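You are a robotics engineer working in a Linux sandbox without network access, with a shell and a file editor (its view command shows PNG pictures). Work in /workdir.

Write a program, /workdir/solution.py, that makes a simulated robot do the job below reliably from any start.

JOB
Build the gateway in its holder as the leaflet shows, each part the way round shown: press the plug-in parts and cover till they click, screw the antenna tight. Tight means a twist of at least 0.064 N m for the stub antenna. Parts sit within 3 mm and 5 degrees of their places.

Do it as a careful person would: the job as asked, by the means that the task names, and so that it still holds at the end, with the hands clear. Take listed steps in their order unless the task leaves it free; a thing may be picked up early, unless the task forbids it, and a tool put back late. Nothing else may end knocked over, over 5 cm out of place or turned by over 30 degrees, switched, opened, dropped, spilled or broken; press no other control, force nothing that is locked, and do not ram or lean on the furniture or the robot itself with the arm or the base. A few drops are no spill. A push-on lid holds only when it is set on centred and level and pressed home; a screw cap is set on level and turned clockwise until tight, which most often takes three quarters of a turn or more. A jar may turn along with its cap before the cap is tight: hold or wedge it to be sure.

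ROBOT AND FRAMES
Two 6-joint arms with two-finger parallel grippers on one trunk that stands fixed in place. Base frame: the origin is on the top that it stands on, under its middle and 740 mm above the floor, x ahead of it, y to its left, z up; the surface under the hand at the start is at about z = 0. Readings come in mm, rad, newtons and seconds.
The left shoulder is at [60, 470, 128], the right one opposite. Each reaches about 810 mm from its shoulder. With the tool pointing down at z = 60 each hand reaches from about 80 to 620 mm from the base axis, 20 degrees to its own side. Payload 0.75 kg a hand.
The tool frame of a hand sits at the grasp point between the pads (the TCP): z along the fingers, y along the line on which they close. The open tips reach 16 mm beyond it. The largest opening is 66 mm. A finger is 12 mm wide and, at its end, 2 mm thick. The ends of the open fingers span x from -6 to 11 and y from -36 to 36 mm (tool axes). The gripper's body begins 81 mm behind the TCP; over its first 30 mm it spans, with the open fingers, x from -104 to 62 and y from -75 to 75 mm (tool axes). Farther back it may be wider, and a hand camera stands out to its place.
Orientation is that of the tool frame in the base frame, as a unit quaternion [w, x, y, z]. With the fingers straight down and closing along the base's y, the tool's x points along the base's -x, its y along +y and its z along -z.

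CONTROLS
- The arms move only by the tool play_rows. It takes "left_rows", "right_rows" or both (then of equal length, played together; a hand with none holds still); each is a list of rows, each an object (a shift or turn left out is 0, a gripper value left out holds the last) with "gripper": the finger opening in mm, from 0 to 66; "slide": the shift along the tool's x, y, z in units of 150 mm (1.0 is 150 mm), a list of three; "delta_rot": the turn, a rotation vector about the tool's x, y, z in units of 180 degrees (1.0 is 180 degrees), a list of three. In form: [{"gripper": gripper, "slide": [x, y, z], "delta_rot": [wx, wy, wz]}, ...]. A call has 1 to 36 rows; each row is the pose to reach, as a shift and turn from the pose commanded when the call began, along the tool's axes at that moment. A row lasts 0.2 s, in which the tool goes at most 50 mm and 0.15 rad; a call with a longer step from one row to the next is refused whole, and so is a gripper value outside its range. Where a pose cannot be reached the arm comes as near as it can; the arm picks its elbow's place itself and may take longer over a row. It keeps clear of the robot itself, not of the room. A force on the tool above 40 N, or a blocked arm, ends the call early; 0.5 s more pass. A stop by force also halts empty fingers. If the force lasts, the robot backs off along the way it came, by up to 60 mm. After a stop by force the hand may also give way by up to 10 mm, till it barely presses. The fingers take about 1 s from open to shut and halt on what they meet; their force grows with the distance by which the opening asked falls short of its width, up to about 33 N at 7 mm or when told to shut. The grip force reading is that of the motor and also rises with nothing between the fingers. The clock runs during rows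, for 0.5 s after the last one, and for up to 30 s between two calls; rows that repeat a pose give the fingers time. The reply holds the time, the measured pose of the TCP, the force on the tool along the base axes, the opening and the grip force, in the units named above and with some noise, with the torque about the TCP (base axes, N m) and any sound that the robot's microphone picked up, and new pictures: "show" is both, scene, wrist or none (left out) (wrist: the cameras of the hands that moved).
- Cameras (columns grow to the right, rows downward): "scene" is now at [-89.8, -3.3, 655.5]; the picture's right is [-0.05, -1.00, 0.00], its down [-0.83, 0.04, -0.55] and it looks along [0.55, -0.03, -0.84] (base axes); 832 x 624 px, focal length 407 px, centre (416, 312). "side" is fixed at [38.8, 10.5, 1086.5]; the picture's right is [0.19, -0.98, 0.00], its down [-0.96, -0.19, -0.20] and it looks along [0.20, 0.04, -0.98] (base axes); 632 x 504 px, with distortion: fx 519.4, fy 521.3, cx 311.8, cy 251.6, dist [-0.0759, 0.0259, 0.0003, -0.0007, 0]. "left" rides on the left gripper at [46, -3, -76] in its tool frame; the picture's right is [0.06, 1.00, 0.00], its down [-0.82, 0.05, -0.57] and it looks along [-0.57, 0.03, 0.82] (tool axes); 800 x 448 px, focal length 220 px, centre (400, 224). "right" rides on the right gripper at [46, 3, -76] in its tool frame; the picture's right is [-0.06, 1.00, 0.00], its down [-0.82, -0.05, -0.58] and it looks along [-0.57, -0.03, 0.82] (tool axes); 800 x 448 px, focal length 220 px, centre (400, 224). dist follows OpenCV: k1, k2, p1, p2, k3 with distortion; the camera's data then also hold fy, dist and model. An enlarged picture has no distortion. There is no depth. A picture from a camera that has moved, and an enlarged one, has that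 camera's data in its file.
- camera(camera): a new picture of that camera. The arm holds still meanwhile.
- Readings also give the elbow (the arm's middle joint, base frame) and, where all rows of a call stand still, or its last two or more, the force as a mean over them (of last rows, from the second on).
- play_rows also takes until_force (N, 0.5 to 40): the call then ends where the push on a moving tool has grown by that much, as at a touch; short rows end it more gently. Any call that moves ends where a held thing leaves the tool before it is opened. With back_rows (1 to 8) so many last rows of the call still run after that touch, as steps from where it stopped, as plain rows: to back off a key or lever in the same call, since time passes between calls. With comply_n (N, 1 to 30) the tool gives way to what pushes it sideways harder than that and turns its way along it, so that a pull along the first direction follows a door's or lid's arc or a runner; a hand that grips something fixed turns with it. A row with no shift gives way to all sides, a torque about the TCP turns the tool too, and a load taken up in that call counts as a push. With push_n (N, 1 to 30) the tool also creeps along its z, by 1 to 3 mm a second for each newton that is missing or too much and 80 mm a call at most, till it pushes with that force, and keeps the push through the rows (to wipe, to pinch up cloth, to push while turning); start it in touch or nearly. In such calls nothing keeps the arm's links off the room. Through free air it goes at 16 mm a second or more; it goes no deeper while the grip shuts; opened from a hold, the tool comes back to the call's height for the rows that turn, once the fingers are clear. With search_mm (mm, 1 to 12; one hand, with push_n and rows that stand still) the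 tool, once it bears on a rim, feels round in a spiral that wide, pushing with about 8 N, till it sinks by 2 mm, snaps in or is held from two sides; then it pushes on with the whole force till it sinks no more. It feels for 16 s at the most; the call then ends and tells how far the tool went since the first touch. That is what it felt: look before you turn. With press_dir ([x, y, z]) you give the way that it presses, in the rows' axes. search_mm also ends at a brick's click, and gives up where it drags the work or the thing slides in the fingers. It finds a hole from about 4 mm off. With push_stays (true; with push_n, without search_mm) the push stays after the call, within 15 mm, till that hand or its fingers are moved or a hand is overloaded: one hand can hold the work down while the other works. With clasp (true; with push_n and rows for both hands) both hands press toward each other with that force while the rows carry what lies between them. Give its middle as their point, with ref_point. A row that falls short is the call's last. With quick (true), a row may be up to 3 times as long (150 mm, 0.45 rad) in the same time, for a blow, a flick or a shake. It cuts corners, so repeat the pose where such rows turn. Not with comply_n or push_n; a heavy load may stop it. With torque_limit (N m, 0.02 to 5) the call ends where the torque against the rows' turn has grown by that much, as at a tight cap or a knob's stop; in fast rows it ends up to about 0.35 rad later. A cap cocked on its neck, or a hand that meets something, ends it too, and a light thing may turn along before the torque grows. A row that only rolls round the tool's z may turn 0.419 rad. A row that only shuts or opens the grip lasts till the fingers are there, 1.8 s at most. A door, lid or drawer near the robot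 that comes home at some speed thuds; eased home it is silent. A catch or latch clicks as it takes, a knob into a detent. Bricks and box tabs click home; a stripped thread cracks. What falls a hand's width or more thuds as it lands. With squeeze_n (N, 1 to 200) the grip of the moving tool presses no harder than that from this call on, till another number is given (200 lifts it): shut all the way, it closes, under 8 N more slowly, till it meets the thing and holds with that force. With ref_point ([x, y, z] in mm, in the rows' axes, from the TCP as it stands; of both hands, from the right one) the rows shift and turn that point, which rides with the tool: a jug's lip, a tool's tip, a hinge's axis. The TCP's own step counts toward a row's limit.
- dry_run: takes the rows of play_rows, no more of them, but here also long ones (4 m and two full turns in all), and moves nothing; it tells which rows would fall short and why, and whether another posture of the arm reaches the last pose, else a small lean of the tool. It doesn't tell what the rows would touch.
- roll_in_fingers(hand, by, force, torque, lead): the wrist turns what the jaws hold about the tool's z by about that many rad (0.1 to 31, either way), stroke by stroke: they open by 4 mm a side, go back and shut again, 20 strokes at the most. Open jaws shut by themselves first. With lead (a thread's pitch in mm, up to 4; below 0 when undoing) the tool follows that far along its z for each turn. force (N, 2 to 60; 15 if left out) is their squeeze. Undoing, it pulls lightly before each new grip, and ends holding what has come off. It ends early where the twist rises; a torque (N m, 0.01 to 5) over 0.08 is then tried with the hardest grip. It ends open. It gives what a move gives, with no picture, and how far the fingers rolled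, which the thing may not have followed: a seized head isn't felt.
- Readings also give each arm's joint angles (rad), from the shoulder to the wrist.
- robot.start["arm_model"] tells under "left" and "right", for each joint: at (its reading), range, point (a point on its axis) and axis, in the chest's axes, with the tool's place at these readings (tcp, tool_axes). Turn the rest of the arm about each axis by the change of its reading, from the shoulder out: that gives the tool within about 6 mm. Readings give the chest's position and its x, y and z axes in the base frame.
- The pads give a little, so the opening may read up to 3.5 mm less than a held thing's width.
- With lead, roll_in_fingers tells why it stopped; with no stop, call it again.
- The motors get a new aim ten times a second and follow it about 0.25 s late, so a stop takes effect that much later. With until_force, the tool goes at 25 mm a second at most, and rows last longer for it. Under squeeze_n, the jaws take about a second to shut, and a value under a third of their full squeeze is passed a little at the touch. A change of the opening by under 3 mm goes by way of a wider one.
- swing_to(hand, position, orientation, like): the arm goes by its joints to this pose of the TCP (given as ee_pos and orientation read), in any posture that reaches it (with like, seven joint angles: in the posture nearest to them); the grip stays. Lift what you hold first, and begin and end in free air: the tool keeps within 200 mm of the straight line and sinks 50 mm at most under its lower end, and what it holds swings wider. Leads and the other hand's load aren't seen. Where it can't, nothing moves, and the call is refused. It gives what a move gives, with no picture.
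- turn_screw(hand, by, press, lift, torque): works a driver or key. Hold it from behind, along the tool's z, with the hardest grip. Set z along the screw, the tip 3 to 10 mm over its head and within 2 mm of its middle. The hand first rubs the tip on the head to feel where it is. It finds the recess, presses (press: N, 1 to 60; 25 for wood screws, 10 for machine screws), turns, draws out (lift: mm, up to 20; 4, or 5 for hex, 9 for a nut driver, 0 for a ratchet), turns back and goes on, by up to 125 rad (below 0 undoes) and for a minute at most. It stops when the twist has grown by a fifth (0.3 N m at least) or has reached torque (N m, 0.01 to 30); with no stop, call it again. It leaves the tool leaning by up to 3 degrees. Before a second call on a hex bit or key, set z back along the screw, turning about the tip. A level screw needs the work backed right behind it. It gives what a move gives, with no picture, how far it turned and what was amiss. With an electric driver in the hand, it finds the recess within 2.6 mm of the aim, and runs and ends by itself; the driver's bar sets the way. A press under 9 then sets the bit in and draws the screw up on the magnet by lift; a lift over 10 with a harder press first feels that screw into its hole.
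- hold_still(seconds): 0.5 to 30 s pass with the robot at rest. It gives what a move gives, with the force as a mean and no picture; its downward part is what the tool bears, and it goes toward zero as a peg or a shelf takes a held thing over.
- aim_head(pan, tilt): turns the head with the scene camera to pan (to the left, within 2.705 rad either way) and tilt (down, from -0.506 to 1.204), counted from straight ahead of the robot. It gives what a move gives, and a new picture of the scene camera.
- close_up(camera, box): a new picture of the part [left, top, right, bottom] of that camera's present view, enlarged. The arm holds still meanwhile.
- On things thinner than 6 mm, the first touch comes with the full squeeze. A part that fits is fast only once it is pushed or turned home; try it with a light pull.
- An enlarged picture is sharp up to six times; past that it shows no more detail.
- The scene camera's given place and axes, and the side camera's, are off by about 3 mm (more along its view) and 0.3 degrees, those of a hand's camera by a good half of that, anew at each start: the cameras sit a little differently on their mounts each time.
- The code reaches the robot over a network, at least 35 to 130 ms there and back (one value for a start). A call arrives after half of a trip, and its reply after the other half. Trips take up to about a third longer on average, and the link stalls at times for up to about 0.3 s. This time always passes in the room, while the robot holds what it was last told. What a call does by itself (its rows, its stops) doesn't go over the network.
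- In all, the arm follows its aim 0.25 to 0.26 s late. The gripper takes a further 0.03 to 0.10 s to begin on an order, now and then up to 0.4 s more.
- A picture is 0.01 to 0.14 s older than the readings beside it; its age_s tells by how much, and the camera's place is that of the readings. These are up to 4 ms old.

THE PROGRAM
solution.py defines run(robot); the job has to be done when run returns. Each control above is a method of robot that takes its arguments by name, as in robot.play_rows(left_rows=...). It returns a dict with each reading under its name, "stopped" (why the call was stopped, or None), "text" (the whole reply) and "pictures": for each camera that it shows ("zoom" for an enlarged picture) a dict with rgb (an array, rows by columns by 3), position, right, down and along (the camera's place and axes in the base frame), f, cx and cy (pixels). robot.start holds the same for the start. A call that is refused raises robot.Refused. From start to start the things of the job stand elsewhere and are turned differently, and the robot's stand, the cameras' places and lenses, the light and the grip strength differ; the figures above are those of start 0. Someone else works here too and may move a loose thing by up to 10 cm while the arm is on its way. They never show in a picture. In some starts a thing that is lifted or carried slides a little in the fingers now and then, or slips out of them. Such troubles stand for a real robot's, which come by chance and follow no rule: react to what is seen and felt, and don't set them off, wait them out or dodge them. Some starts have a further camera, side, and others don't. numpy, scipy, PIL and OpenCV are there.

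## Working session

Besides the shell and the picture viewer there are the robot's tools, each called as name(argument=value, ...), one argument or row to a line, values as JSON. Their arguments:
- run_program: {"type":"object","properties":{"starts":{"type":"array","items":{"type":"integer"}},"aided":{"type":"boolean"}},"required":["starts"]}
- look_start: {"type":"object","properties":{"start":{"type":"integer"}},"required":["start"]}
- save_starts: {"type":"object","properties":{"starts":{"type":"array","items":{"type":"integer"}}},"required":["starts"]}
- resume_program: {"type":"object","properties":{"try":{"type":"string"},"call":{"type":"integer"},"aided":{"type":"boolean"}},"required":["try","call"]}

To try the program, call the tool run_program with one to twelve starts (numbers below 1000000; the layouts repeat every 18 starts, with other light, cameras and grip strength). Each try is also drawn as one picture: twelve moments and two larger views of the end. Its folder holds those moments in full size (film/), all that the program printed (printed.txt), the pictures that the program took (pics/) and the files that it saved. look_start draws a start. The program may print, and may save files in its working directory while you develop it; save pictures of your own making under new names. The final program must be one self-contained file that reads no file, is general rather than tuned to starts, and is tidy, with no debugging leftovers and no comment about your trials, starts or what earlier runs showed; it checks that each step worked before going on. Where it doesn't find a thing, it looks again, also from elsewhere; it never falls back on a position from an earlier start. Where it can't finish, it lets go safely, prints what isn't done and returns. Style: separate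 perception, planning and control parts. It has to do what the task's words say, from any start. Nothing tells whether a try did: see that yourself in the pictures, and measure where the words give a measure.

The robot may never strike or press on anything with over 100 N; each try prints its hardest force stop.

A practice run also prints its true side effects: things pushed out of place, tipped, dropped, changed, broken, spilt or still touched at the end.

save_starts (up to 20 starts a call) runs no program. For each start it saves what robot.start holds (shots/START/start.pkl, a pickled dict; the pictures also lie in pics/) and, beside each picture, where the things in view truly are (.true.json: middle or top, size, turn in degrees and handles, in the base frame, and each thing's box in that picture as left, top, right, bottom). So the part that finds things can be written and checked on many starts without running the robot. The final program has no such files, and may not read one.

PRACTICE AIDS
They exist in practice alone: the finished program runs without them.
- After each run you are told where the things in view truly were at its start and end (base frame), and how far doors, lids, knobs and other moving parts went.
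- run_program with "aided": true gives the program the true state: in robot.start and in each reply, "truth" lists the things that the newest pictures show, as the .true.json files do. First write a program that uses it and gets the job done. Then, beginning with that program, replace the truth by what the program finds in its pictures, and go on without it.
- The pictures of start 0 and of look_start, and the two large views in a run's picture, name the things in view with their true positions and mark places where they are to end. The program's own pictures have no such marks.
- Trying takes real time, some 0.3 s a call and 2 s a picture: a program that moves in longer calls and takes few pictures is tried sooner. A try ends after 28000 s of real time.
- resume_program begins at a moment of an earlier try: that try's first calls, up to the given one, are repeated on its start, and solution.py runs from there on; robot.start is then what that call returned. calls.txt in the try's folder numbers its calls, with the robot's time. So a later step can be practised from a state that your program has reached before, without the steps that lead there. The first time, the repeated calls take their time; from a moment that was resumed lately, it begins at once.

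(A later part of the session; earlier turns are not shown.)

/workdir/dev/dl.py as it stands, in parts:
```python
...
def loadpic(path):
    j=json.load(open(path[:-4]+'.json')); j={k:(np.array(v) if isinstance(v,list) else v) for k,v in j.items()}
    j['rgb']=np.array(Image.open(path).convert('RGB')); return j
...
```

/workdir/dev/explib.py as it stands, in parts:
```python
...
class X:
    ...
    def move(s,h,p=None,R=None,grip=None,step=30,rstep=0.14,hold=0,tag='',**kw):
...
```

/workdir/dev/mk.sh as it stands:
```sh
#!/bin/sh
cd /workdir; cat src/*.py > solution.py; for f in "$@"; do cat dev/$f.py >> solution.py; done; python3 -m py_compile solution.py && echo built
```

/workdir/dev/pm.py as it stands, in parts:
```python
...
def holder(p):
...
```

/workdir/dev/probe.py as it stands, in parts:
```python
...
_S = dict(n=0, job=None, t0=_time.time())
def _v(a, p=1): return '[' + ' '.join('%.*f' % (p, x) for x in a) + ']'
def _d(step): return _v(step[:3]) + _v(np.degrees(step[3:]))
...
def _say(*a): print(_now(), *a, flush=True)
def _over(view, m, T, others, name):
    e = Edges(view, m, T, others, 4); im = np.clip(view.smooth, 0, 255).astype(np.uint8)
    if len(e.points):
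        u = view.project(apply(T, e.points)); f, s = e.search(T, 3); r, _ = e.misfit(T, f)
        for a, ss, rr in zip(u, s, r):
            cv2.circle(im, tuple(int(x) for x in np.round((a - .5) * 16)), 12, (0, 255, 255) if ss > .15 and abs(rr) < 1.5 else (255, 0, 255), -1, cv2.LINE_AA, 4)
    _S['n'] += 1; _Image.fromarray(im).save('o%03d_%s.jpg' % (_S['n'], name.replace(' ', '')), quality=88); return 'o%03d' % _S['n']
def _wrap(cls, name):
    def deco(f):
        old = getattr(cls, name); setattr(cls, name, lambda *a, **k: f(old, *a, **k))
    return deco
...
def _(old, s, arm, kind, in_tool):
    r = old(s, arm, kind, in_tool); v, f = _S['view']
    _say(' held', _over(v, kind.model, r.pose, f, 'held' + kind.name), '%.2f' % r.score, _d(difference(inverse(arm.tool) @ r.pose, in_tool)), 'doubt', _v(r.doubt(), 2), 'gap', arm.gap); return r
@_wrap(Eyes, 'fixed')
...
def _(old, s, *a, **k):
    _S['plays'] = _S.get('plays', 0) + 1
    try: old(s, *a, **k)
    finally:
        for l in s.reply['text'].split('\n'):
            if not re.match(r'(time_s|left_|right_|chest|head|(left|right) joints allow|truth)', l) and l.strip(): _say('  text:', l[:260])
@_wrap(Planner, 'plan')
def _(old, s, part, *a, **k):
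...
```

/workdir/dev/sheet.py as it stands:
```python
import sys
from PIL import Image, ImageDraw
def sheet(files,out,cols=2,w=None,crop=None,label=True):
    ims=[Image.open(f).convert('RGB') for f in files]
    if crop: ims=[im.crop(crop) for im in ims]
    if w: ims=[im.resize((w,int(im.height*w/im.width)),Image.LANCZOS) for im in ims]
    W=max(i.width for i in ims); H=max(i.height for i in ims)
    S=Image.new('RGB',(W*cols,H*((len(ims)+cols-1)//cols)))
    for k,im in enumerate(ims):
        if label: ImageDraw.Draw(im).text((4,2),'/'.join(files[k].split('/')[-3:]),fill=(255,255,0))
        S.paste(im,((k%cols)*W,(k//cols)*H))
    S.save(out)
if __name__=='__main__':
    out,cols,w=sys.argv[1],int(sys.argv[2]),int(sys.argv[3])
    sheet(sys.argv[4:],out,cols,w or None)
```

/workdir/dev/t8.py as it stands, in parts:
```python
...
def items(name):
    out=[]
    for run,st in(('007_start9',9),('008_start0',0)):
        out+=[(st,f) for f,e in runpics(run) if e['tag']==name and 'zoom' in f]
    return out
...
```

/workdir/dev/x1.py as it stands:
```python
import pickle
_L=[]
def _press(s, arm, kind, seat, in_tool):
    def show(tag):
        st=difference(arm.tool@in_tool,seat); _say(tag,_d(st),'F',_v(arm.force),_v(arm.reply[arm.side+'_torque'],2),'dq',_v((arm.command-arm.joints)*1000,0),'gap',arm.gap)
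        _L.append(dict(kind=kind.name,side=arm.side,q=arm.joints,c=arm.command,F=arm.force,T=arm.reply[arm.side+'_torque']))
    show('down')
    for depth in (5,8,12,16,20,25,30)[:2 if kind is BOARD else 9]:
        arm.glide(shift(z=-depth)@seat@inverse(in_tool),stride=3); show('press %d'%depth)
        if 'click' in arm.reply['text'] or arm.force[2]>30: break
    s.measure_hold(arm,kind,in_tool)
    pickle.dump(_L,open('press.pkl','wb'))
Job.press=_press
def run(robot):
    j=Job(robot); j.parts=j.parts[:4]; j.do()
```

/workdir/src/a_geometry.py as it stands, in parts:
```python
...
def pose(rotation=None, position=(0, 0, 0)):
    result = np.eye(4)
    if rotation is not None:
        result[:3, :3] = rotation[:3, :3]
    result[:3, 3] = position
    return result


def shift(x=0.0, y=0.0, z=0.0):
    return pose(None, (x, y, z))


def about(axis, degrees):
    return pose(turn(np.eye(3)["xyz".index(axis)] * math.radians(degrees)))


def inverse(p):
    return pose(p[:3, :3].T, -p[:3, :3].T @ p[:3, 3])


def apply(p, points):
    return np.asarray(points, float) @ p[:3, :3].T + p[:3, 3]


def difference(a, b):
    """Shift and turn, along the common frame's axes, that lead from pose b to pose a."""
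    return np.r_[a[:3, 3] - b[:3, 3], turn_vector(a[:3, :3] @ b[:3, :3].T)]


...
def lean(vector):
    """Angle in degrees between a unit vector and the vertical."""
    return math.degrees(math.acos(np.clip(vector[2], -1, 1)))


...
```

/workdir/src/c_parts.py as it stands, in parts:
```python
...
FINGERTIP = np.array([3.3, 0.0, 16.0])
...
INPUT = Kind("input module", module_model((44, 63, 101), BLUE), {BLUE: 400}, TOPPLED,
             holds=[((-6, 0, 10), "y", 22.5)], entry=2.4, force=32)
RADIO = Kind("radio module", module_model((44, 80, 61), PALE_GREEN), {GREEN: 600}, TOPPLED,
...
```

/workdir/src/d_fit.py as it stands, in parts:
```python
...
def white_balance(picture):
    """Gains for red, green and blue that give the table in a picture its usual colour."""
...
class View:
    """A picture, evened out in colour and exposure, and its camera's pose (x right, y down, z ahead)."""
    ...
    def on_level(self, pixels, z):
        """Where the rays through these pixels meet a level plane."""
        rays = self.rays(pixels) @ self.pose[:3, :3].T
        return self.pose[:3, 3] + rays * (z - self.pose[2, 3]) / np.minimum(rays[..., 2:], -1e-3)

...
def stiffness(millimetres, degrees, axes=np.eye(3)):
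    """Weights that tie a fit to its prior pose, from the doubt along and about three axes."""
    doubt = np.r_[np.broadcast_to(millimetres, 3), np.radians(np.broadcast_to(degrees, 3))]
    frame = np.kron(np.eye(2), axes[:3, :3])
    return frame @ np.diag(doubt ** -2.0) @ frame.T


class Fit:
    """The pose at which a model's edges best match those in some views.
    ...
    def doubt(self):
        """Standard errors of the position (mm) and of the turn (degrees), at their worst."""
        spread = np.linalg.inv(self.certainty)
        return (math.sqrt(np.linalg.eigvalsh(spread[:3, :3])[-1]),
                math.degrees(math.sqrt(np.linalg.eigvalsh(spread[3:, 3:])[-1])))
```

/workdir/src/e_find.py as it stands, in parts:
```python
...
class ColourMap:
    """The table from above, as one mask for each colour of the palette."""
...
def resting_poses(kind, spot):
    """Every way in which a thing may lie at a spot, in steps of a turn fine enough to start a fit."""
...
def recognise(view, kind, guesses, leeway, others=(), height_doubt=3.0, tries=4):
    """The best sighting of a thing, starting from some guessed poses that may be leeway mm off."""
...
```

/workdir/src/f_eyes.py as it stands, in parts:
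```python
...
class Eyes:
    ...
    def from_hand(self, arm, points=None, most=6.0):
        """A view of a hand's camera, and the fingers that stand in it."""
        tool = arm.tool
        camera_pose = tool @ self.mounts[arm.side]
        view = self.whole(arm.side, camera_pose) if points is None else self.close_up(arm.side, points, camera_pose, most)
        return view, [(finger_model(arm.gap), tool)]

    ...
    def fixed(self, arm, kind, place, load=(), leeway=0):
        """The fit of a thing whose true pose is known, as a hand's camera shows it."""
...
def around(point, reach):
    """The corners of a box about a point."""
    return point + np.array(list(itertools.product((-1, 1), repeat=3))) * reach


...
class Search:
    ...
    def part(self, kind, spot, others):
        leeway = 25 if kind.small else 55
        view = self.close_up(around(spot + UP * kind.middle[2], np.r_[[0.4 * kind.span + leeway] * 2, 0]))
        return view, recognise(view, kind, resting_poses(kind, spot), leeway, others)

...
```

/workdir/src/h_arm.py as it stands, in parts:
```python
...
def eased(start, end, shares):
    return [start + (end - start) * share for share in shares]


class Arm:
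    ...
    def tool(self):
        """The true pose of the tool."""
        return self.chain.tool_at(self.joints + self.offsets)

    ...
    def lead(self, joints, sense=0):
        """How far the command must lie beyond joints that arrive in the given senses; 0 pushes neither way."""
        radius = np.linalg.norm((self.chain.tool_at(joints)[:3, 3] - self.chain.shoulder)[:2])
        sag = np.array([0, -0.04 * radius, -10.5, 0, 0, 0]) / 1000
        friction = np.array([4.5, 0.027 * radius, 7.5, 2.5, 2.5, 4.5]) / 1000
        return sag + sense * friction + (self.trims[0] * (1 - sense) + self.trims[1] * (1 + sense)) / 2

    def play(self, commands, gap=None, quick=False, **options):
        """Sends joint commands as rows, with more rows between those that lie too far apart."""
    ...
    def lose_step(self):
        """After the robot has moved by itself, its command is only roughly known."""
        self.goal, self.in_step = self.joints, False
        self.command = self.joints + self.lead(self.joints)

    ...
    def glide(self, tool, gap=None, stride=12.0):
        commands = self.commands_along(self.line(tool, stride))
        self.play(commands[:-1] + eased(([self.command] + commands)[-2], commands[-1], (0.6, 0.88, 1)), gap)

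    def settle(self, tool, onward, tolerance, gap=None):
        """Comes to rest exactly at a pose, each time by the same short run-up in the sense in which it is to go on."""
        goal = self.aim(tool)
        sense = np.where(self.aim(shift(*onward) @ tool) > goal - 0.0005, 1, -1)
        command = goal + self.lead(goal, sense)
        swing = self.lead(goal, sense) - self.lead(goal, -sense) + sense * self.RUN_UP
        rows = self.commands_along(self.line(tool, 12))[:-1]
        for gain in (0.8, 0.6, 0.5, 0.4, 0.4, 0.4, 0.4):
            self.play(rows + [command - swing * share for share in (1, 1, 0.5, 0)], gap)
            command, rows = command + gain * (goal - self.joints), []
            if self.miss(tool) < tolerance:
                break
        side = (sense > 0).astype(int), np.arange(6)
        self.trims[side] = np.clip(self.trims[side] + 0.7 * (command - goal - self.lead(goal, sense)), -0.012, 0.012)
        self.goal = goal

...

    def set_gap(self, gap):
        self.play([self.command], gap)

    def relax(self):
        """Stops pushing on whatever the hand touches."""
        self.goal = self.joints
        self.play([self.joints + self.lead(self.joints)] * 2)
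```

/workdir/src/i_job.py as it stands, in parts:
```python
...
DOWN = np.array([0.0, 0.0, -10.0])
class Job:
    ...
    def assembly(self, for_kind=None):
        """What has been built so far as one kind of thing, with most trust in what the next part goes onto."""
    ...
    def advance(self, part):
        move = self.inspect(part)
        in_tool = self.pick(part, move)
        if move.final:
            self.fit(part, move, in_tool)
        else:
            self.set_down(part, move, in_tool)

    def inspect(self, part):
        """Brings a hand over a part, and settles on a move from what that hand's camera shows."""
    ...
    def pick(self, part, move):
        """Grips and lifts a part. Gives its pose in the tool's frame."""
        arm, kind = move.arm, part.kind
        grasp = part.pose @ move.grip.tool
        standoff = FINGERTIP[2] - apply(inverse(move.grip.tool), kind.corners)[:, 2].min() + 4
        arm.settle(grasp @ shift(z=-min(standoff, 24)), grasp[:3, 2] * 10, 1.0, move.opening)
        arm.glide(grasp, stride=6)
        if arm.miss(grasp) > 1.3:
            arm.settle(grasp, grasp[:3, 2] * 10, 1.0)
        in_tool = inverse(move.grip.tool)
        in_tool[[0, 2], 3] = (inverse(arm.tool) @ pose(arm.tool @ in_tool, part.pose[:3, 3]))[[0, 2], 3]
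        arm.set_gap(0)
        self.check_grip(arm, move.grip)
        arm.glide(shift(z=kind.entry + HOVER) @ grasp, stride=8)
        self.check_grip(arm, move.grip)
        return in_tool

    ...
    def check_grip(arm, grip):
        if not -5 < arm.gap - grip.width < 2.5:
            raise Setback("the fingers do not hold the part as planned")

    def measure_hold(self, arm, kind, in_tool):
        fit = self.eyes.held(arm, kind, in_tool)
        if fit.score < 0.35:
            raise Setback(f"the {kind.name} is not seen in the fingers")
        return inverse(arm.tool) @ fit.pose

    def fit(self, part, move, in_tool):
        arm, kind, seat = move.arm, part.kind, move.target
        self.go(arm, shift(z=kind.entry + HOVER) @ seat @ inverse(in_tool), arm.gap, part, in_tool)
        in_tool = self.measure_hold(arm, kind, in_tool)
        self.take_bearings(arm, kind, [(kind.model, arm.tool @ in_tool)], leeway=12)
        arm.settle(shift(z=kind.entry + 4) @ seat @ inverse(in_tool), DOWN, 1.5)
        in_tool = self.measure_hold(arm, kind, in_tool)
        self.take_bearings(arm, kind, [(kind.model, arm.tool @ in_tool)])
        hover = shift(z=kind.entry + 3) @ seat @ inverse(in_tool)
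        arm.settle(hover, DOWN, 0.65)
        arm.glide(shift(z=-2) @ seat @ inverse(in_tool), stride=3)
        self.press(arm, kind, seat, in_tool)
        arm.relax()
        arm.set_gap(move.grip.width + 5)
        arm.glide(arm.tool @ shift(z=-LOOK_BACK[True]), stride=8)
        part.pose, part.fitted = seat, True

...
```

View /workdir/view/a.png

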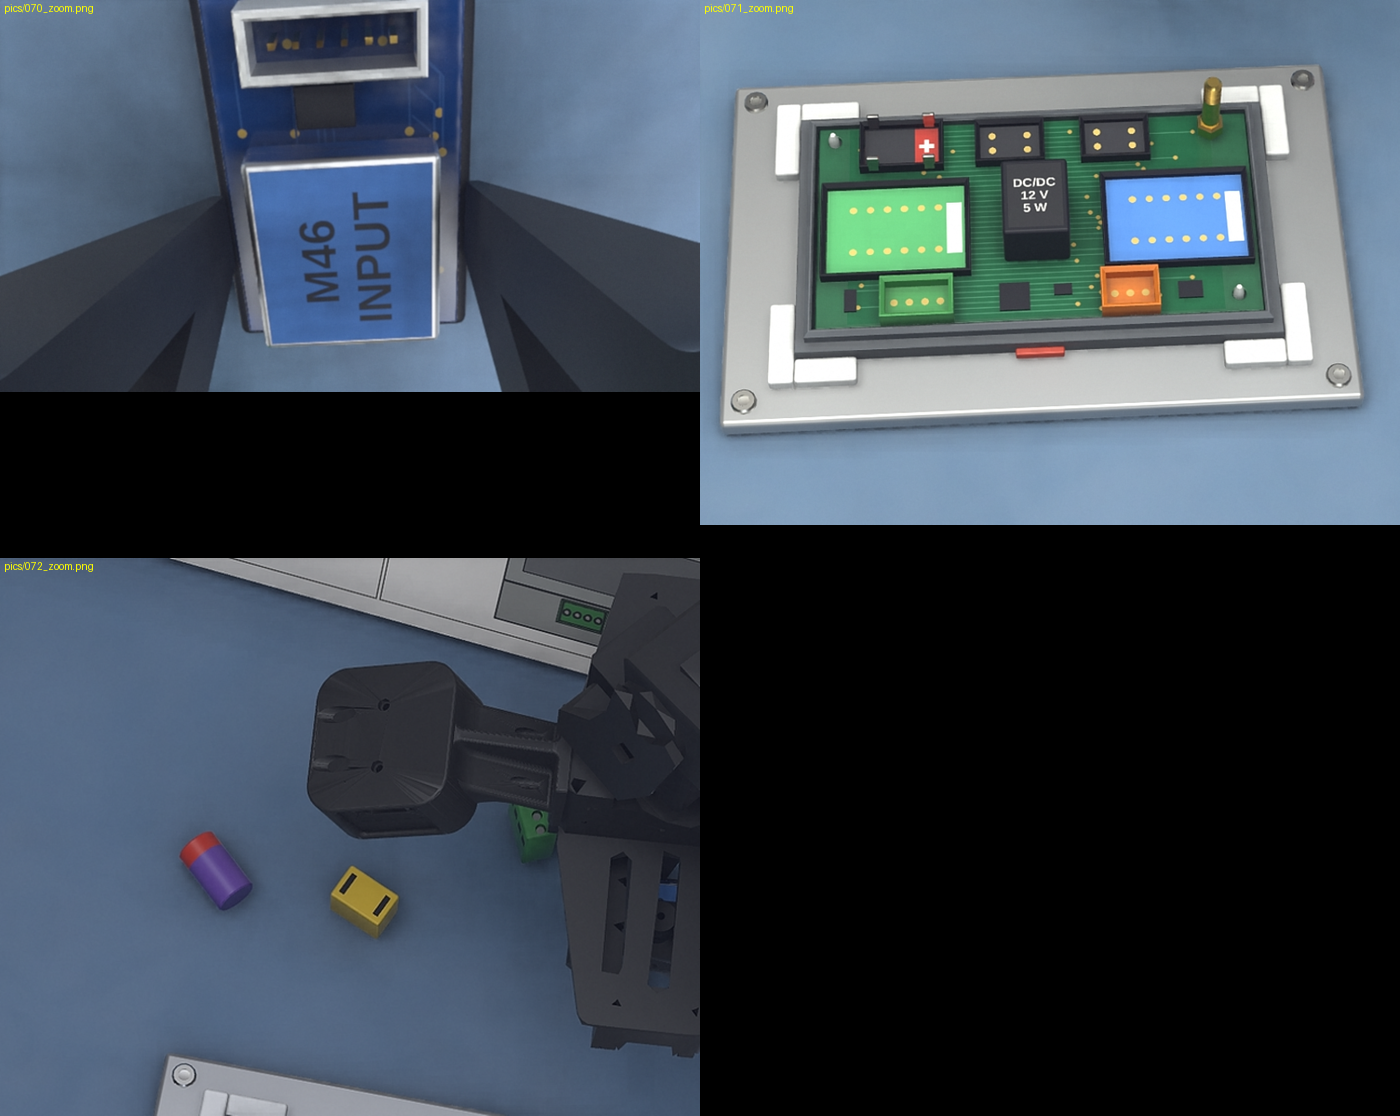

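```bash
cd /workdir; cat >> dev/probe.py <<'E'
import pickle as _pickle
class _Spy:
    def __init__(s, robot, start=None, n=0): s._r = robot; s.start = start or robot.start; s.Refused = robot.Refused; _S['calls'] = n; _S['truth'] = s.start.get('truth'); _S['start'] = s.start
    def __getattr__(s, name):
        def f(**k):
            r = getattr(s._r, name)(**k); _S['calls'] += 1
            if r.get('pictures'): _S['truth'] = r.get('truth')
            for l in r['text'].split('\n'):
                if not re.match(r'(time_s|left_|right_|chest|head|(left|right) joints allow|truth|\[|\{)', l) and l.strip() and name not in ('camera', 'close_up'): _say('  text:', l[:330])
            return r
        return f
_NAMES = {'cover': 'gateway cover'}
def _true(kind, place):
    """truth of the nearest such thing, against an estimate, both relative to the housing"""
    j = _S['job']; H = [t for t in _S['start'].get('truth') or [] if t['name'] == 'gateway housing']
    T = [t for t in _S['truth'] or [] if t['name'] == _NAMES.get(kind.name, kind.name)]
    if not T or not H: return ''
    H = shift(H[0]['centre'][0] + 1, H[0]['centre'][1], 0) @ about('z', H[0]['yaw'])
    c = apply(H @ inverse(j.holder.pose) @ place, kind.corners); mid = (c.min(0) + c.max(0)) / 2
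    t = min(T, key=lambda t: np.linalg.norm(t['centre'] - mid))
    return 'TRUE-est %s yaw %s tilt %s foot %s' % (_v(t['centre'] - mid), t['yaw'], t['tilt'], t['foot_top_z'][0])
def _save(j):
    st = dict(start=_S['start'], calls=_S['calls'], things=[(t.pose, t.fitted) for t in j.things], mounts=j.eyes.mounts, map=j.map,
              arms=[{k: v for k, v in a.__dict__.items() if k not in ('robot', 'chain')} for a in j.arms], working=[a.side for a in j.working])
    st['map'] = j.map.bare; st['start'] = {**st['start'], 'pictures': {n: {**p, 'rgb': p['rgb']} for n, p in st['start']['pictures'].items()}}
    _pickle.dump(st, open('state_%03d.pkl' % _S['calls'], 'wb')); _say('STATE', _S['calls'])
def _load(robot, path):
    st = _pickle.load(open(path, 'rb')); j = Job(_Spy(robot, st['start'], st['calls']))
    for t, (p, f) in zip(j.things, st['things']): t.pose, t.fitted = p, f
    for a, d in zip(j.arms, st['arms']): a.__dict__.update(d)
    j.eyes.mounts = st['mounts']; j.working = {a for a in j.arms if a.side in st['working']}
    j.map = ColourMap([View(st['start']['pictures']['scene'])]); j.map.bare = st['map']; return j
@_wrap(Job, 'advance')
def _(old, s, part): _save(s); return old(s, part)
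_run = run
def run(robot): _run(_Spy(robot))
E
python3 - <<'E'
s=open('/workdir/dev/probe.py').read()
a=s.index("    try: old(s, *a, **k)\n    finally:"); b=s.index("@_wrap(Planner, 'plan')")
s=s[:a]+"    return old(s, *a, **k)\n"+s[b:]
s=s.replace("'doubt', _v(r.doubt(), 2), 'gap', arm.gap); return r","'gap', arm.gap, _true(kind, r.pose)); return r")
open('/workdir/dev/probe.py','w').write(s)
s=open('/workdir/src/c_parts.py').read()
s=s.replace('holds=[((-6, 0, 10), "y", 22.5)]','holds=[((0, 0, 5.5), "y", 32)]')
open('/workdir/src/c_parts.py','w').write(s)
s=open('/workdir/dev/x1.py').read()
s=s.replace("j=Job(robot)","j=Job(_Spy(robot))").replace("    show('down')","    show('down'); s.measure_hold(arm,kind,in_tool); s.eyes.fixed(arm,s.assembly(kind),s.holder.pose,[(kind.model,arm.tool@in_tool)])")
open('/workdir/dev/x1.py','w').write(s)
E
cat > dev/t13.py <<'E'
import sys; sys.path.insert(0,'dev')
from lib import *
import pickle
st=pickle.load(open('shots/0/start.pkl','rb'))
p=loadpic('runs/019_start0/pics/070_zoom.png'); v=View(p,white_balance(st['pictures']['right']))
print(p['position'],p['f'],p['cx'],p['cy'])
mid=v.on_level(np.array([385,190.]),7)
s=recognise(v,INPUT,resting_poses(INPUT,np.r_[mid[:2],0])[:24],12,(),8.0); print(s.edges,s.pose.round(2))
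sol=open('runs/019_start0/printed.txt').read()
# camera in tool (nominal)
R=np.array([[-0.06,1,0],[-0.82,-0.05,-0.58],[-0.57,-0.03,0.82]]).T
M=pose(Rotation.from_matrix(R).as_matrix(),(46,3,-76)); tool=v.pose@inverse(M)
print('tip in part',apply(inverse(s.pose)@tool,FINGERTIP))
E
python3 dev/t13.py; dev/mk.sh probe x1
```

```text
[427.7 -93.2 101.7] 880.4 400.0 416.0
0.7516220506928377 [[  0.09   1.     0.01 427.63]
 [ -1.     0.09   0.03 -60.94]
 [  0.03  -0.01   1.     0.12]
 [  0.     0.     0.     1.  ]]
tip in part [-6.24  0.17  7.99]
built
```

run_program(
  starts=[0],
  aided=true,
)

```text
start 0: the program crashed; ended at 137 s after 92 calls; force stops 0; side effects: none; picture: runs/020_start0/film.png
truly, at the start (base frame, mm): main board middle [116.0, 268.0, 16.0], turned -177.0 degrees; radio module middle [247.0, -271.0, 13.0], turned 177.0 degrees; input module middle [424.0, -56.0, 7.0], turned -85.0 degrees; relay middle [458.0, -233.0, 8.0], turned 176.0 degrees; relay middle [411.0, 48.0, 8.0], turned 66.0 degrees; backup cell middle [413.0, 101.0, 7.0], turned 47.0 degrees; gateway cover middle [366.0, 261.0, 19.0], turned 9.0 degrees; signal terminal middle [449.0, -4.0, 13.0], turned -156.0 degrees; power terminal middle [150.0, -278.0, 13.0], turned 110.0 degrees; stub antenna middle [371.0, -360.0, 35.0], turned -92.0 degrees; gateway housing middle [279.0, 0.0, 16.0], turned -90.0 degrees; gateway leaflet middle [613.0, 55.0, 133.0], turned -96.0 degrees; kitting mat middle [299.0, -282.0, 8.0], turned -92.0 degrees
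truly, at the end (base frame, mm): main board middle [281.0, 0.0, 33.0], turned -90.0 degrees; radio module middle [278.0, 44.0, 30.0], turned -89.0 degrees; input module middle [277.0, -47.0, 28.0], turned -90.0 degrees; relay middle [458.0, -233.0, 8.0], turned 176.0 degrees; relay middle [411.0, 48.0, 8.0], turned 66.0 degrees; backup cell middle [413.0, 101.0, 7.0], turned 47.0 degrees; gateway cover middle [366.0, 261.0, 19.0], turned 9.0 degrees; signal terminal middle [449.0, -4.0, 13.0], turned -156.0 degrees; power terminal middle [150.0, -278.0, 13.0], turned 110.0 degrees; stub antenna middle [371.0, -360.0, 35.0], turned -92.0 degrees; gateway housing middle [279.0, 0.0, 16.0], turned -90.0 degrees; gateway leaflet middle [613.0, 55.0, 133.0], turned -96.0 degrees; kitting mat middle [299.0, -282.0, 8.0], turned -92.0 degrees
0 plan radio module [249 -277 -1] right w32 open48 tilt10 seat cost 3.1 0.1s
123.4  lying o019 [-4.6 0.4 0.5] turn 0 lean 0.4 low -0.2
123.4 plan radio module [244 -277 -0] right w32 open48 tilt10 seat cost 3.1 0.1s
126.3  settle x1 [-0.6 0.2 0.5][0.1 -0.2 -0.1]
131.0   text: stopped in row 23 (right hand): the held thing left the tool; the commanded pose is now the measured one
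Traceback (most recent call last):
  File "solution.py", line 1651, in run
    j=Job(_Spy(robot)); j.parts=j.parts[:4]; j.do()
                                             ~~~~^^
  File "solution.py", line 1412, in do
    self.advance(part)
    ~~~~~~~~~~~~^^^^^^
  File "solution.py", line 1571, in <lambda>
    old = getattr(cls, name); setattr(cls, name, lambda *a, **k: f(old, *a, **k))
                                                                 ~^^^^^^^^^^^^^^
  File "solution.py", line 1634, in _
    def _(old, s, part): _save(s); return old(s, part)
                                          ~~~^^^^^^^^^
  File "solution.py", line 1470, in advance
    self.fit(part, move, in_tool)
    ~~~~~~~~^^^^^^^^^^^^^^^^^^^^^
  File "solution.py", line 1526, in fit
    self.go(arm, shift(z=kind.entry + HOVER) @ seat @ inverse(in_tool), arm.gap, part, in_tool)
    ~~~~~~~^^^^^^^^^^^^^^^^^^^^^^^^^^^^^^^^^^^^^^^^^^^^^^^^^^^^^^^^^^^^^^^^^^^^^^^^^^^^^^^^^^^^
  File "solution.py", line 1427, in go
    arm.travel(waypoints, gap if part is None else None, 55.0 if part is None else 40.0)
    ~~~~~~~~~~^^^^^^^^^^^^^^^^^^^^^^^^^^^^^^^^^^^^^^^^^^^^^^^^^^^^^^^^^^^^^^^^^^^^^^^^^^
  File "solution.py", line 1341, in travel
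    self.play(commands + commands[-1:], gap, quick=True)
    ~~~~~~~~~^^^^^^^^^^^^^^^^^^^^^^^^^^^^^^^^^^^^^^^^^^^
  File "solution.py", line 1571, in <lambda>
    old = getattr(cls, name); setattr(cls, name, lambda *a, **k: f(old, *a, **k))
                                                                 ~^^^^^^^^^^^^^^
  File "solution.py", line 1596, in _
    return old(s, *a, **k)
  File "solution.py", line 1308, in play
    raise Setback(f"the {self.side} arm was stopped: {self.reply['stopped'] or 'out of reach'}")
<run_path>.Setback: the right arm was stopped: stopped in row 23 (right hand): the held thing left the tool; the commanded pose is now the measured one
```

```bash
cd /workdir/runs/020_start0; grep -v '^ *File\|^  *[~^]' printed.txt | head -52 | cut -c1-220
```

```text
  9.6 STATE 18
  9.6 plan main board [115 262 0] left w28 open44 tilt0 seat cost 0.0 0.2s
 23.0  fixed o001 0.85 n364 [-3.5 -4.8 -0.1][-2.4 -0.8 1.7] doubt [0.20 0.32]
 27.5  lying o002 [-3.5 -6.9 9.1] turn 0 lean 0.1 low 8.9
 27.5 plan main board [112 255 9] left w28 open44 tilt0 seat cost 0.0 0.2s
 31.6  settle x2 [-0.1 -0.3 -0.6][0.1 -0.2 -0.4]
 41.7  held o003 0.83 [0.3 -0.0 1.8][-0.1 -0.2 -0.2] gap 27.0 TRUE-est [-0.1 0.9 -0.8] yaw -90.0 tilt 0 foot 47.0
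 41.7  fixed o004 0.96 n54 [0.1 -0.2 -1.7][0.2 0.0 0.0] doubt [14.00 2.99]
 48.4  settle x4 [-0.3 0.4 0.3][0.1 -0.0 0.1]
 48.4  held o005 0.81 [-0.6 0.0 0.8][0.0 -0.7 0.1] gap 27.0 TRUE-est [0.3 0.2 -1.4] yaw -90.0 tilt 0 foot 25.0
 48.4  fixed o006 0.84 n120 [0.9 -1.3 0.9][-0.2 0.6 -0.0] doubt [0.85 0.33]
 56.4  settle x5 [-0.2 -0.3 0.1][-0.2 -0.1 -0.1]
 58.4 down [0.0 -0.0 1.2][-0.2 0.0 -0.1] F [0.1 0.6 7.3] [-0.02 -0.13 0.04] dq [-2 -3 -5 1 -3 -4] gap 27.0
 58.4  held o007 0.81 [0.1 0.1 -0.2][-0.3 0.4 -0.0] gap 27.0 TRUE-est [0.9 -1.0 -1.2] yaw -90.0 tilt 1 foot 17.0
 58.4  fixed o008 0.87 n120 [-0.1 0.4 -0.4][-0.1 0.0 -0.1] doubt [0.83 0.31]
 60.6 press 5 [0.1 -0.2 0.2][-0.2 -0.1 -0.1] F [-1.4 3.0 9.0] [0.07 -0.13 -0.01] dq [-0 -0 -3 -1 -7 -2] gap 27.0
 62.0 press 8 [0.1 -0.3 0.1][-0.3 -0.0 -0.1] F [1.0 -0.9 13.8] [0.46 0.12 0.00] dq [-1 3 1 1 -13 -4] gap 27.0
 62.0  held o009 0.79 [0.0 0.1 -0.2][-0.6 -0.1 -0.1] gap 27.0 TRUE-est [0.9 -0.7 -0.2] yaw -90.0 tilt 0 foot 17.0
 67.0 STATE 50
 67.0 plan input module [425 -61 -5] right w32 open48 tilt0 seat cost 0.6 0.1s
 76.4  fixed o010 0.76 n618 [7.7 -0.7 1.4][-1.8 0.5 0.2] doubt [0.18 0.22]
 79.4  lying o011 [-5.1 6.6 4.1] turn 2 lean 1.4 low -1.6
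 79.4 plan input module [420 -55 -1] right w32 open48 tilt0 seat cost 1.0 0.1s
 82.5  settle x1 [-0.5 0.3 -0.4][0.0 0.1 0.1]
 90.8  held o012 0.79 [-1.1 -0.1 -3.6][0.4 -0.8 0.1] gap 30.7 TRUE-est [3.3 -0.9 1.6] yaw -90.0 tilt 1 foot 53.0
 90.8  fixed o013 0.61 n128 [-2.5 -0.7 -0.2][0.1 -0.7 0.2] doubt [0.37 0.58]
 93.7  settle x1 [-0.3 0.6 -1.3][0.2 -0.1 -0.3]
 93.7  held o014 0.76 [0.0 0.1 -0.1][-0.4 0.0 -0.1] gap 30.7 TRUE-est [-0.1 -1.6 0.1] yaw -90.0 tilt 1 foot 24.0
 93.7  fixed o015 0.66 n177 [0.4 0.2 1.2][0.1 -0.1 -0.0] doubt [0.19 0.30]
104.4  settle x7 [-0.1 1.3 0.3][0.1 0.0 -0.1]
106.0 down [-0.0 0.7 1.7][0.0 -0.0 0.0] F [1.3 4.0 10.6] [-0.19 0.06 0.00] dq [-2 -4 4 1 -10 -2] gap 30.7
106.0  held o016 0.71 [-0.1 -0.2 0.0][0.7 -0.1 0.1] gap 30.7 TRUE-est [0.4 -0.8 2.7] yaw -90.0 tilt 1 foot 22.0
106.0  fixed o017 0.64 n140 [-0.3 0.1 -0.5][-0.3 0.0 0.1] doubt [0.23 0.36]
108.2 press 5 [0.0 1.0 1.7][0.3 -0.1 0.0] F [-0.3 1.0 14.7] [-0.22 0.14 0.00] dq [-2 2 4 -0 -12 -2] gap 30.7
109.6 press 8 [0.0 1.3 1.7][0.4 -0.1 0.0] F [-0.7 -0.2 17.1] [-0.27 0.21 0.03] dq [-1 6 8 -2 -20 -1] gap 30.7
111.1 press 12 [0.1 1.4 1.6][0.8 -0.3 0.0] F [-1.5 -1.4 19.4] [-0.35 0.24 -0.04] dq [-1 17 3 -1 -18 -1] gap 30.7
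112.5 press 16 [0.1 1.7 1.6][0.8 -0.3 0.0] F [-2.5 -3.8 23.9] [-0.42 0.32 -0.03] dq [-2 22 9 -2 -29 -1] gap 30.7
113.9 press 20 [0.1 1.8 1.5][0.8 -0.3 0.0] F [-3.4 -6.1 29.0] [-0.55 0.42 -0.05] dq [-2 28 14 -2 -39 -1] gap 30.7
115.3 press 25 [0.7 2.5 1.3][1.1 -0.6 -0.2] F [-4.8 -8.2 34.8] [-0.64 -0.15 -0.26] dq [-2 38 15 1 -42 -6] gap 30.7
115.3  held o018 0.76 [-0.0 0.0 0.0][-0.1 0.0 0.0] gap 30.7 TRUE-est [0.8 -0.5 2.1] yaw -90.0 tilt 2 foot 21.0
120.0 STATE 85
120.0 plan radio module [249 -277 -1] right w32 open48 tilt10 seat cost 3.1 0.1s
123.4  lying o019 [-4.6 0.4 0.5] turn 0 lean 0.4 low -0.2
123.4 plan radio module [244 -277 -0] right w32 open48 tilt10 seat cost 3.1 0.1s
126.3  settle x1 [-0.6 0.2 0.5][0.1 -0.2 -0.1]
131.0   text: stopped in row 23 (right hand): the held thing left the tool; the commanded pose is now the measured one
Traceback (most recent call last):
```

View /workdir/runs/020_start0/film.png

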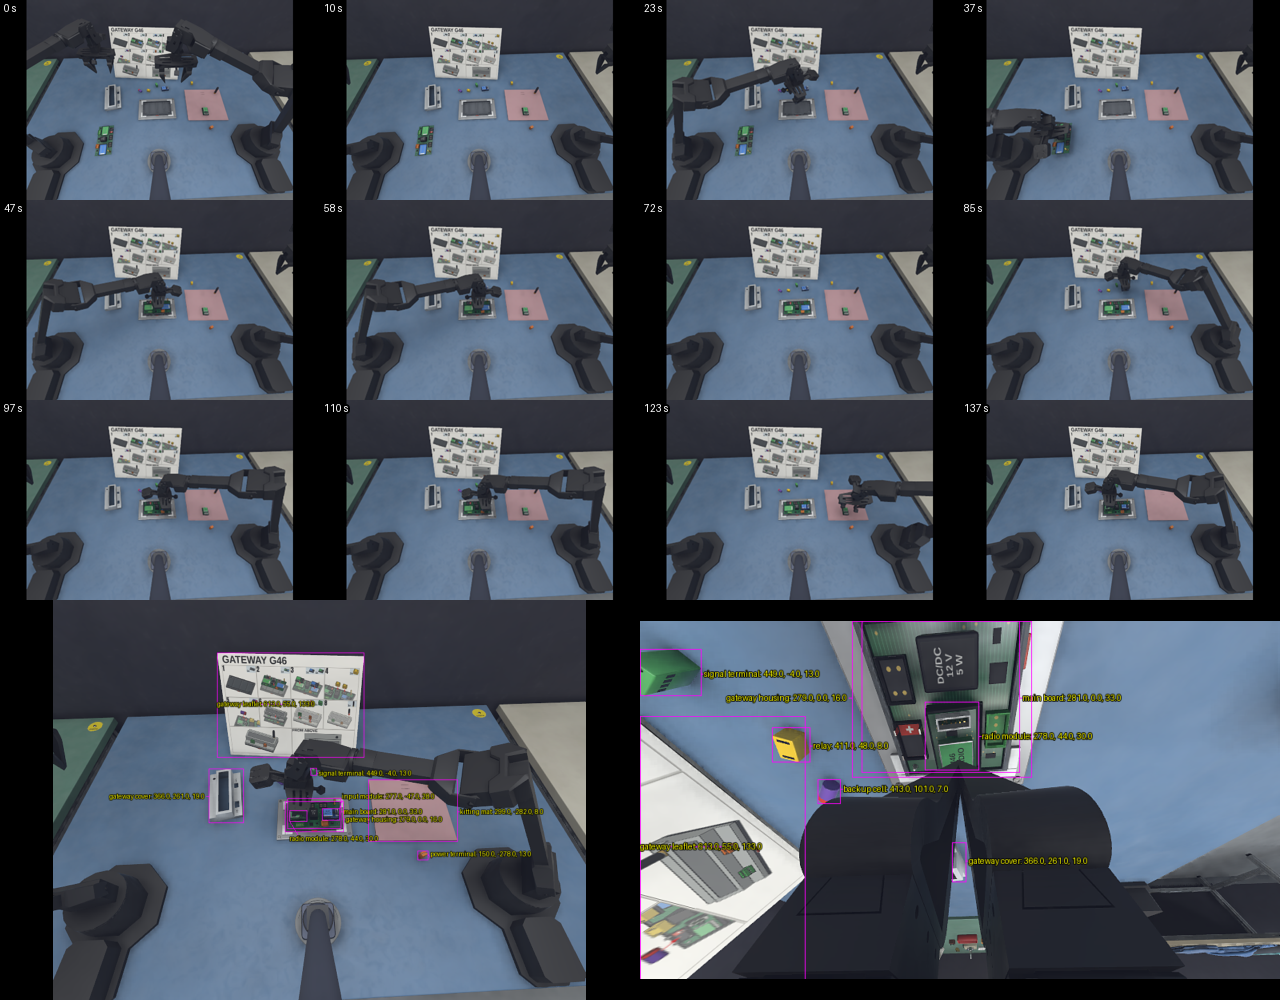

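```bash
cd /workdir; cat > dev/x5.py <<'E'
def run(robot):
    j=_load(robot,'/workdir/runs/020_start0/state_050.pkl'); part=j.parts[1]
    m=j.inspect(part); arm=m.arm; g=part.pose@m.grip.tool; kind=part.kind
    def look(tag):
        view,f=j.eyes.from_hand(arm,apply(part.pose,around(kind.middle,kind.size/2+7)))
        fit=Fit(kind.model,[(view,f)],part.pose,stiffness(8,6),(16,9,5,3),spacing=4.0)
        _say(tag,_over(view,kind.model,fit.pose,f,'x'),'%.2f'%fit.score,'tip',_v(apply(arm.tool,FINGERTIP)),'in part',_v(apply(inverse(fit.pose)@arm.tool,FINGERTIP)),'part',_v(fit.pose[:3,3]),'lean %.1f'%lean(fit.pose[:3,2]),'gap',arm.gap,'F',_v(arm.force))
    for h in (25,12,9,7,5,3,1):
        arm.settle(g@shift(z=-h),DOWN,1.5,40); look('open %d'%h)
        if h<13:
            arm.play([arm.command],15,squeeze_n=12); look('shut'); arm.play([arm.command],40,squeeze_n=200)
    for h in (-2,-4,-6,-8,-10,-13):
        arm.glide(g@shift(z=-h),stride=2); _say(h,'tip',_v(apply(arm.tool,FINGERTIP)),'F',_v(arm.force))
    look('table')
E
dev/mk.sh probe x5
```

```text
built
```

resume_program(
  try="020_start0",
  call=50,
  aided=true,
)

```text
start 0: the program crashed; ended at 133 s after 45 calls; force stops 1, the hardest at 40 N; side effects: gw input is still touched; picture: runs/021_start0/film.png
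truly, at the start (base frame, mm): main board middle [116.0, 268.0, 16.0], turned -177.0 degrees; radio module middle [247.0, -271.0, 13.0], turned 177.0 degrees; input module middle [424.0, -56.0, 7.0], turned -85.0 degrees; relay middle [458.0, -233.0, 8.0], turned 176.0 degrees; relay middle [411.0, 48.0, 8.0], turned 66.0 degrees; backup cell middle [413.0, 101.0, 7.0], turned 47.0 degrees; gateway cover middle [366.0, 261.0, 19.0], turned 9.0 degrees; signal terminal middle [449.0, -4.0, 13.0], turned -156.0 degrees; power terminal middle [150.0, -278.0, 13.0], turned 110.0 degrees; stub antenna middle [371.0, -360.0, 35.0], turned -92.0 degrees; gateway housing middle [279.0, 0.0, 16.0], turned -90.0 degrees; gateway leaflet middle [613.0, 55.0, 133.0], turned -96.0 degrees; kitting mat middle [299.0, -282.0, 8.0], turned -92.0 degrees
truly, at the end (base frame, mm): main board middle [281.0, -1.0, 33.0], turned -90.0 degrees; radio module middle [247.0, -271.0, 13.0], turned 177.0 degrees; input module middle [416.0, -47.0, 7.0], turned -85.0 degrees; relay middle [458.0, -233.0, 8.0], turned 176.0 degrees; relay middle [411.0, 48.0, 8.0], turned 66.0 degrees; backup cell middle [413.0, 101.0, 7.0], turned 47.0 degrees; gateway cover middle [366.0, 261.0, 19.0], turned 9.0 degrees; signal terminal middle [449.0, -4.0, 13.0], turned -156.0 degrees; power terminal middle [150.0, -278.0, 13.0], turned 110.0 degrees; stub antenna middle [371.0, -360.0, 35.0], turned -92.0 degrees; gateway housing middle [279.0, 0.0, 16.0], turned -90.0 degrees; gateway leaflet middle [613.0, 55.0, 133.0], turned -96.0 degrees; kitting mat middle [299.0, -282.0, 8.0], turned -92.0 degrees
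lean 1.0 gap 22.4 F [0.0 -0.7 1.5]
100.4  settle x1 [-0.0 -1.2 -1.3][-0.1 -0.2 0.0]
100.4 open 5 o010 0.35 tip [420.6 -56.0 8.7] in part [2.2 -0.8 8.0] part [421.9 -53.8 0.7] lean 4.8 gap 40.3 F [1.1 0.4 4.2]
103.0 shut o011 0.87 tip [419.6 -55.6 8.4] in part [2.0 0.0 8.2] part [419.5 -53.7 0.2] lean 0.9 gap 22.4 F [2.0 3.1 6.2]
115.3  settle x7 [2.0 -0.1 7.0][0.3 -0.4 -0.2]
115.3 open 3 o012 0.32 tip [422.7 -54.8 14.9] in part [2.6 1.8 14.3] part [421.2 -52.4 0.6] lean 2.3 gap 40.6 F [-1.8 -6.8 25.3]
121.2 shut o013 0.19 tip [417.0 -48.6 14.5] in part [-2.7 -7.0 32.0] part [419.9 -48.6 -18.2] lean 8.5 gap 19.8 F [-5.5 -6.6 22.3]
131.6   text: stops so far: 1, the hardest at 40 N
131.6   text: stopped in row 4 (right hand): the force on the tool passed its limit at 40 N (the readings are from after the stop); the commanded pose is now the measured one
Traceback (most recent call last):
  File "solution.py", line 1645, in run
    arm.settle(g@shift(z=-h),DOWN,1.5,40); look('open %d'%h)
    ~~~~~~~~~~^^^^^^^^^^^^^^^^^^^^^^^^^^^
  File "solution.py", line 1571, in <lambda>
    old = getattr(cls, name); setattr(cls, name, lambda *a, **k: f(old, *a, **k))
                                                                 ~^^^^^^^^^^^^^^
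  File "solution.py", line 1592, in _
    n = _S.get('plays', 0); old(s, tool, *a, **k); _say(' settle x%d' % (_S['plays'] - n), _d(difference(s.tool, tool)))
                            ~~~^^^^^^^^^^^^^^^^^^
  File "solution.py", line 1365, in settle
    self.play(rows + [command - swing * share for share in (1, 1, 0.5, 0)], gap)
    ~~~~~~~~~^^^^^^^^^^^^^^^^^^^^^^^^^^^^^^^^^^^^^^^^^^^^^^^^^^^^^^^^^^^^^^^^^^^
  File "solution.py", line 1571, in <lambda>
    old = getattr(cls, name); setattr(cls, name, lambda *a, **k: f(old, *a, **k))
                                                                 ~^^^^^^^^^^^^^^
  File "solution.py", line 1596, in _
    return old(s, *a, **k)
  File "solution.py", line 1308, in play
    raise Setback(f"the {self.side} arm was stopped: {self.reply['stopped'] or 'out of reach'}")
<run_path>.Setback: the right arm was stopped: stopped in row 4 (right hand): the force on the tool passed its limit at 40 N (the readings are from after the stop); the commanded pose is now the measured one
```

```bash
cd /workdir/runs/021_start0; head -19 printed.txt | cut -c1-220;  python3 ../../dev/sheet.py ../../view/a.png 3 520 o003* o004* o005* o006* o007* o008*
```

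```text
 67.0 plan input module [425 -61 -5] right w32 open48 tilt0 seat cost 0.6 0.2s
 76.7  fixed o001 0.76 n617 [7.4 -0.4 1.0][-1.7 0.5 0.2] doubt [0.18 0.22]
 79.8  lying o002 [-4.3 6.2 4.4] turn 2 lean 1.5 low -1.3
 79.8 plan input module [421 -55 -1] right w32 open48 tilt0 seat cost 1.0 0.1s
 82.8  settle x1 [0.1 -0.3 -1.0][-0.1 -0.1 0.1]
 82.8 open 25 o003 0.86 tip [420.3 -54.8 28.9] in part [0.0 0.6 28.7] part [420.0 -55.2 0.1] lean 1.2 gap 40.0 F [1.6 2.2 2.7]
 84.8  settle x1 [-0.6 0.7 -1.3][0.0 0.3 0.1]
 84.8 open 12 o004 0.84 tip [419.7 -53.9 15.6] in part [-0.7 -0.4 14.6] part [420.3 -54.8 1.0] lean 1.0 gap 40.0 F [-1.8 -3.0 0.9]
 87.3 shut o005 0.86 tip [418.5 -55.5 12.6] in part [0.7 -0.0 12.0] part [418.6 -55.0 0.6] lean 1.0 gap 22.4 F [-0.4 -2.1 0.6]
 90.0  settle x1 [0.3 0.3 -0.1][-0.1 -0.1 0.0]
 90.0 open 9 o006 0.85 tip [420.8 -54.4 13.8] in part [0.5 1.6 13.3] part [419.3 -54.1 0.5] lean 1.0 gap 40.3 F [-1.5 -1.9 2.8]
 92.2 shut o007 0.86 tip [418.4 -55.1 10.2] in part [0.9 -0.0 9.9] part [418.4 -54.3 0.3] lean 0.9 gap 22.4 F [-4.8 -6.9 0.3]
 95.4  settle x1 [-0.5 0.4 1.4][-0.0 -0.1 0.0]
 95.4 open 7 o008 0.84 tip [420.0 -54.3 13.3] in part [-0.0 1.3 12.3] part [418.9 -54.6 1.0] lean 1.1 gap 40.3 F [1.4 1.6 2.2]
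 97.7 shut o009 0.86 tip [418.1 -54.6 8.7] in part [0.7 -0.0 8.2] part [418.1 -54.1 0.5] lean 1.0 gap 22.4 F [0.0 -0.7 1.5]
100.4  settle x1 [-0.0 -1.2 -1.3][-0.1 -0.2 0.0]
100.4 open 5 o010 0.35 tip [420.6 -56.0 8.7] in part [2.2 -0.8 8.0] part [421.9 -53.8 0.7] lean 4.8 gap 40.3 F [1.1 0.4 4.2]
103.0 shut o011 0.87 tip [419.6 -55.6 8.4] in part [2.0 0.0 8.2] part [419.5 -53.7 0.2] lean 0.9 gap 22.4 F [2.0 3.1 6.2]
115.3  settle x7 [2.0 -0.1 7.0][0.3 -0.4 -0.2]
```

View /workdir/view/a.png

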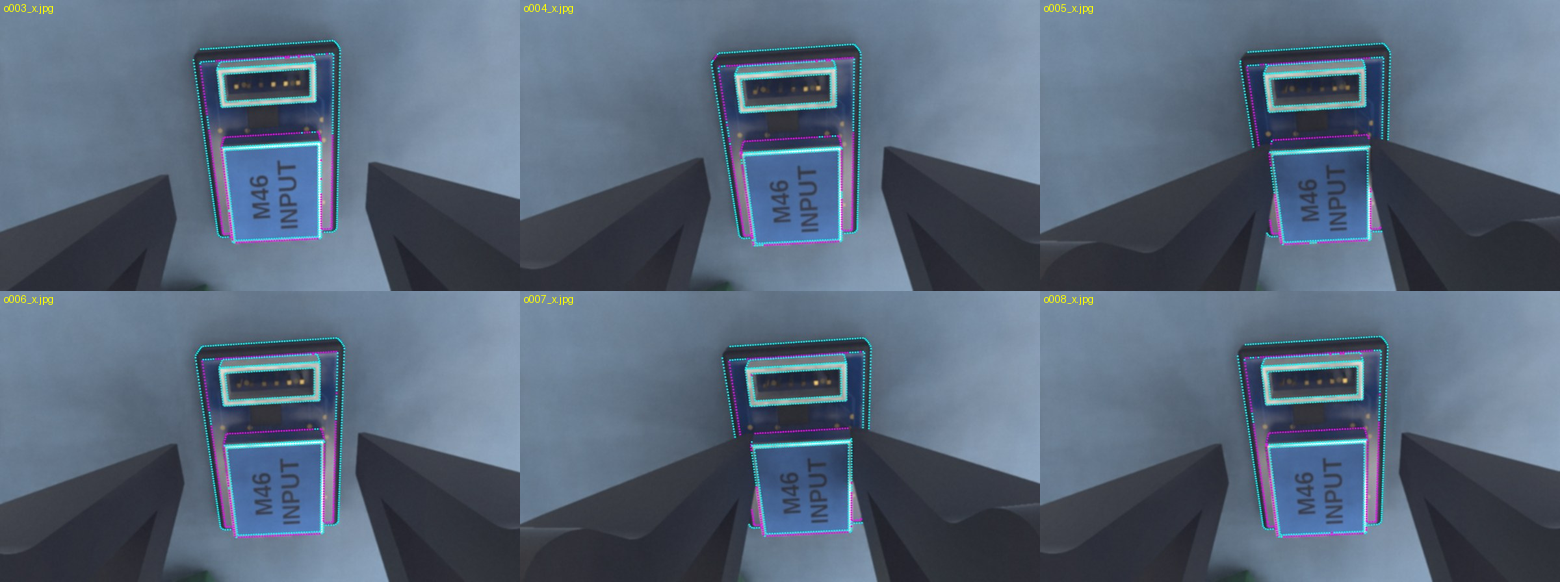

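```bash
cd /workdir; python3 - <<'E'
s=open('src/c_parts.py').read()
s=s.replace('holds=[((0, 0, 5.5), "y", 32)]','holds=[((-4, 0, 9.7), "y", 22.5)]')
open('src/c_parts.py','w').write(s)
s=open('src/h_arm.py').read()
a=s.index("    def set_gap(")
s=s[:a]+'''    def set_gap(self, gap):
        """Moves the fingers once the arm has stopped pushing, since their motion would shake it onward."""
        self.relax()
        self.play([self.command], gap)

    def relax(self):
        """Stops pushing on whatever the hand touches."""
        self.goal = self.joints
        self.play(eased(self.command, self.joints + self.lead(self.joints), (0.5, 1)))

'''
s=s.replace("command, rows = command + gain * (goal - self.joints), []","command, rows = command + gain * np.clip(goal - self.joints, -0.008, 0.008), []")
open('src/h_arm.py','w').write(s)
s=open('src/i_job.py').read()
a=s.index("        in_tool = inverse(move.grip.tool)"); b=s.index("        self.check_grip(arm, move.grip)")
s=s[:a]+'''        arm.set_gap(0)
        in_tool = inverse(move.grip.tool)
        in_tool[[0, 2], 3] = apply(inverse(arm.tool), part.pose[:3, 3])[[0, 2]]
'''+s[b:]
s=s.replace("        arm.relax()\n","")
open('src/i_job.py','w').write(s)
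E
cat >> dev/probe.py <<'E'
@_wrap(Arm, 'set_gap')
def _(old, s, gap):
    t = s.tool; old(s, gap); _say(' gap %.0f -> %.1f moved' % (gap, s.gap), _v(difference(s.tool, t)[:3]))
@_wrap(Job, 'pick')
def _(old, s, part, move):
    r = old(s, part, move); _say(' picked off by', _v((r - inverse(move.grip.tool))[:3, 3])); return r
E
cat > dev/x1.py <<'E'
def _press(s, arm, kind, seat, in_tool):
    def show(tag):
        st=difference(arm.tool@in_tool,seat); _say(tag,_d(st),'F',_v(arm.force),'dq',_v((arm.command-arm.joints)*1000,0),'gap',arm.gap)
    show('down'); s.measure_hold(arm,kind,in_tool)
    for depth in (5,8,12,16,20,25,30):
        arm.glide(shift(z=-depth)@seat@inverse(in_tool),stride=3); show('press %d'%depth)
        if 'click' in arm.reply['text'] or arm.force[2]>30: break
    s.measure_hold(arm,kind,in_tool)
    if 'click' not in arm.reply['text']:
        arm.relax(); show('relaxed')
        arm.play([arm.command]*10,push_n=30); show('push30'); s.measure_hold(arm,kind,in_tool)
        if 'click' not in arm.reply['text']:
            arm.play([arm.command]*10,push_n=30,search_mm=3); show('search'); s.measure_hold(arm,kind,in_tool)
        arm.lose_step()
Job.press=_press
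def run(robot):
    j=_load(robot,'/workdir/runs/020_start0/state_050.pkl')
    for p in j.parts[1:4]: j.advance(p)
E
dev/mk.sh probe x1
```

```text
built
```

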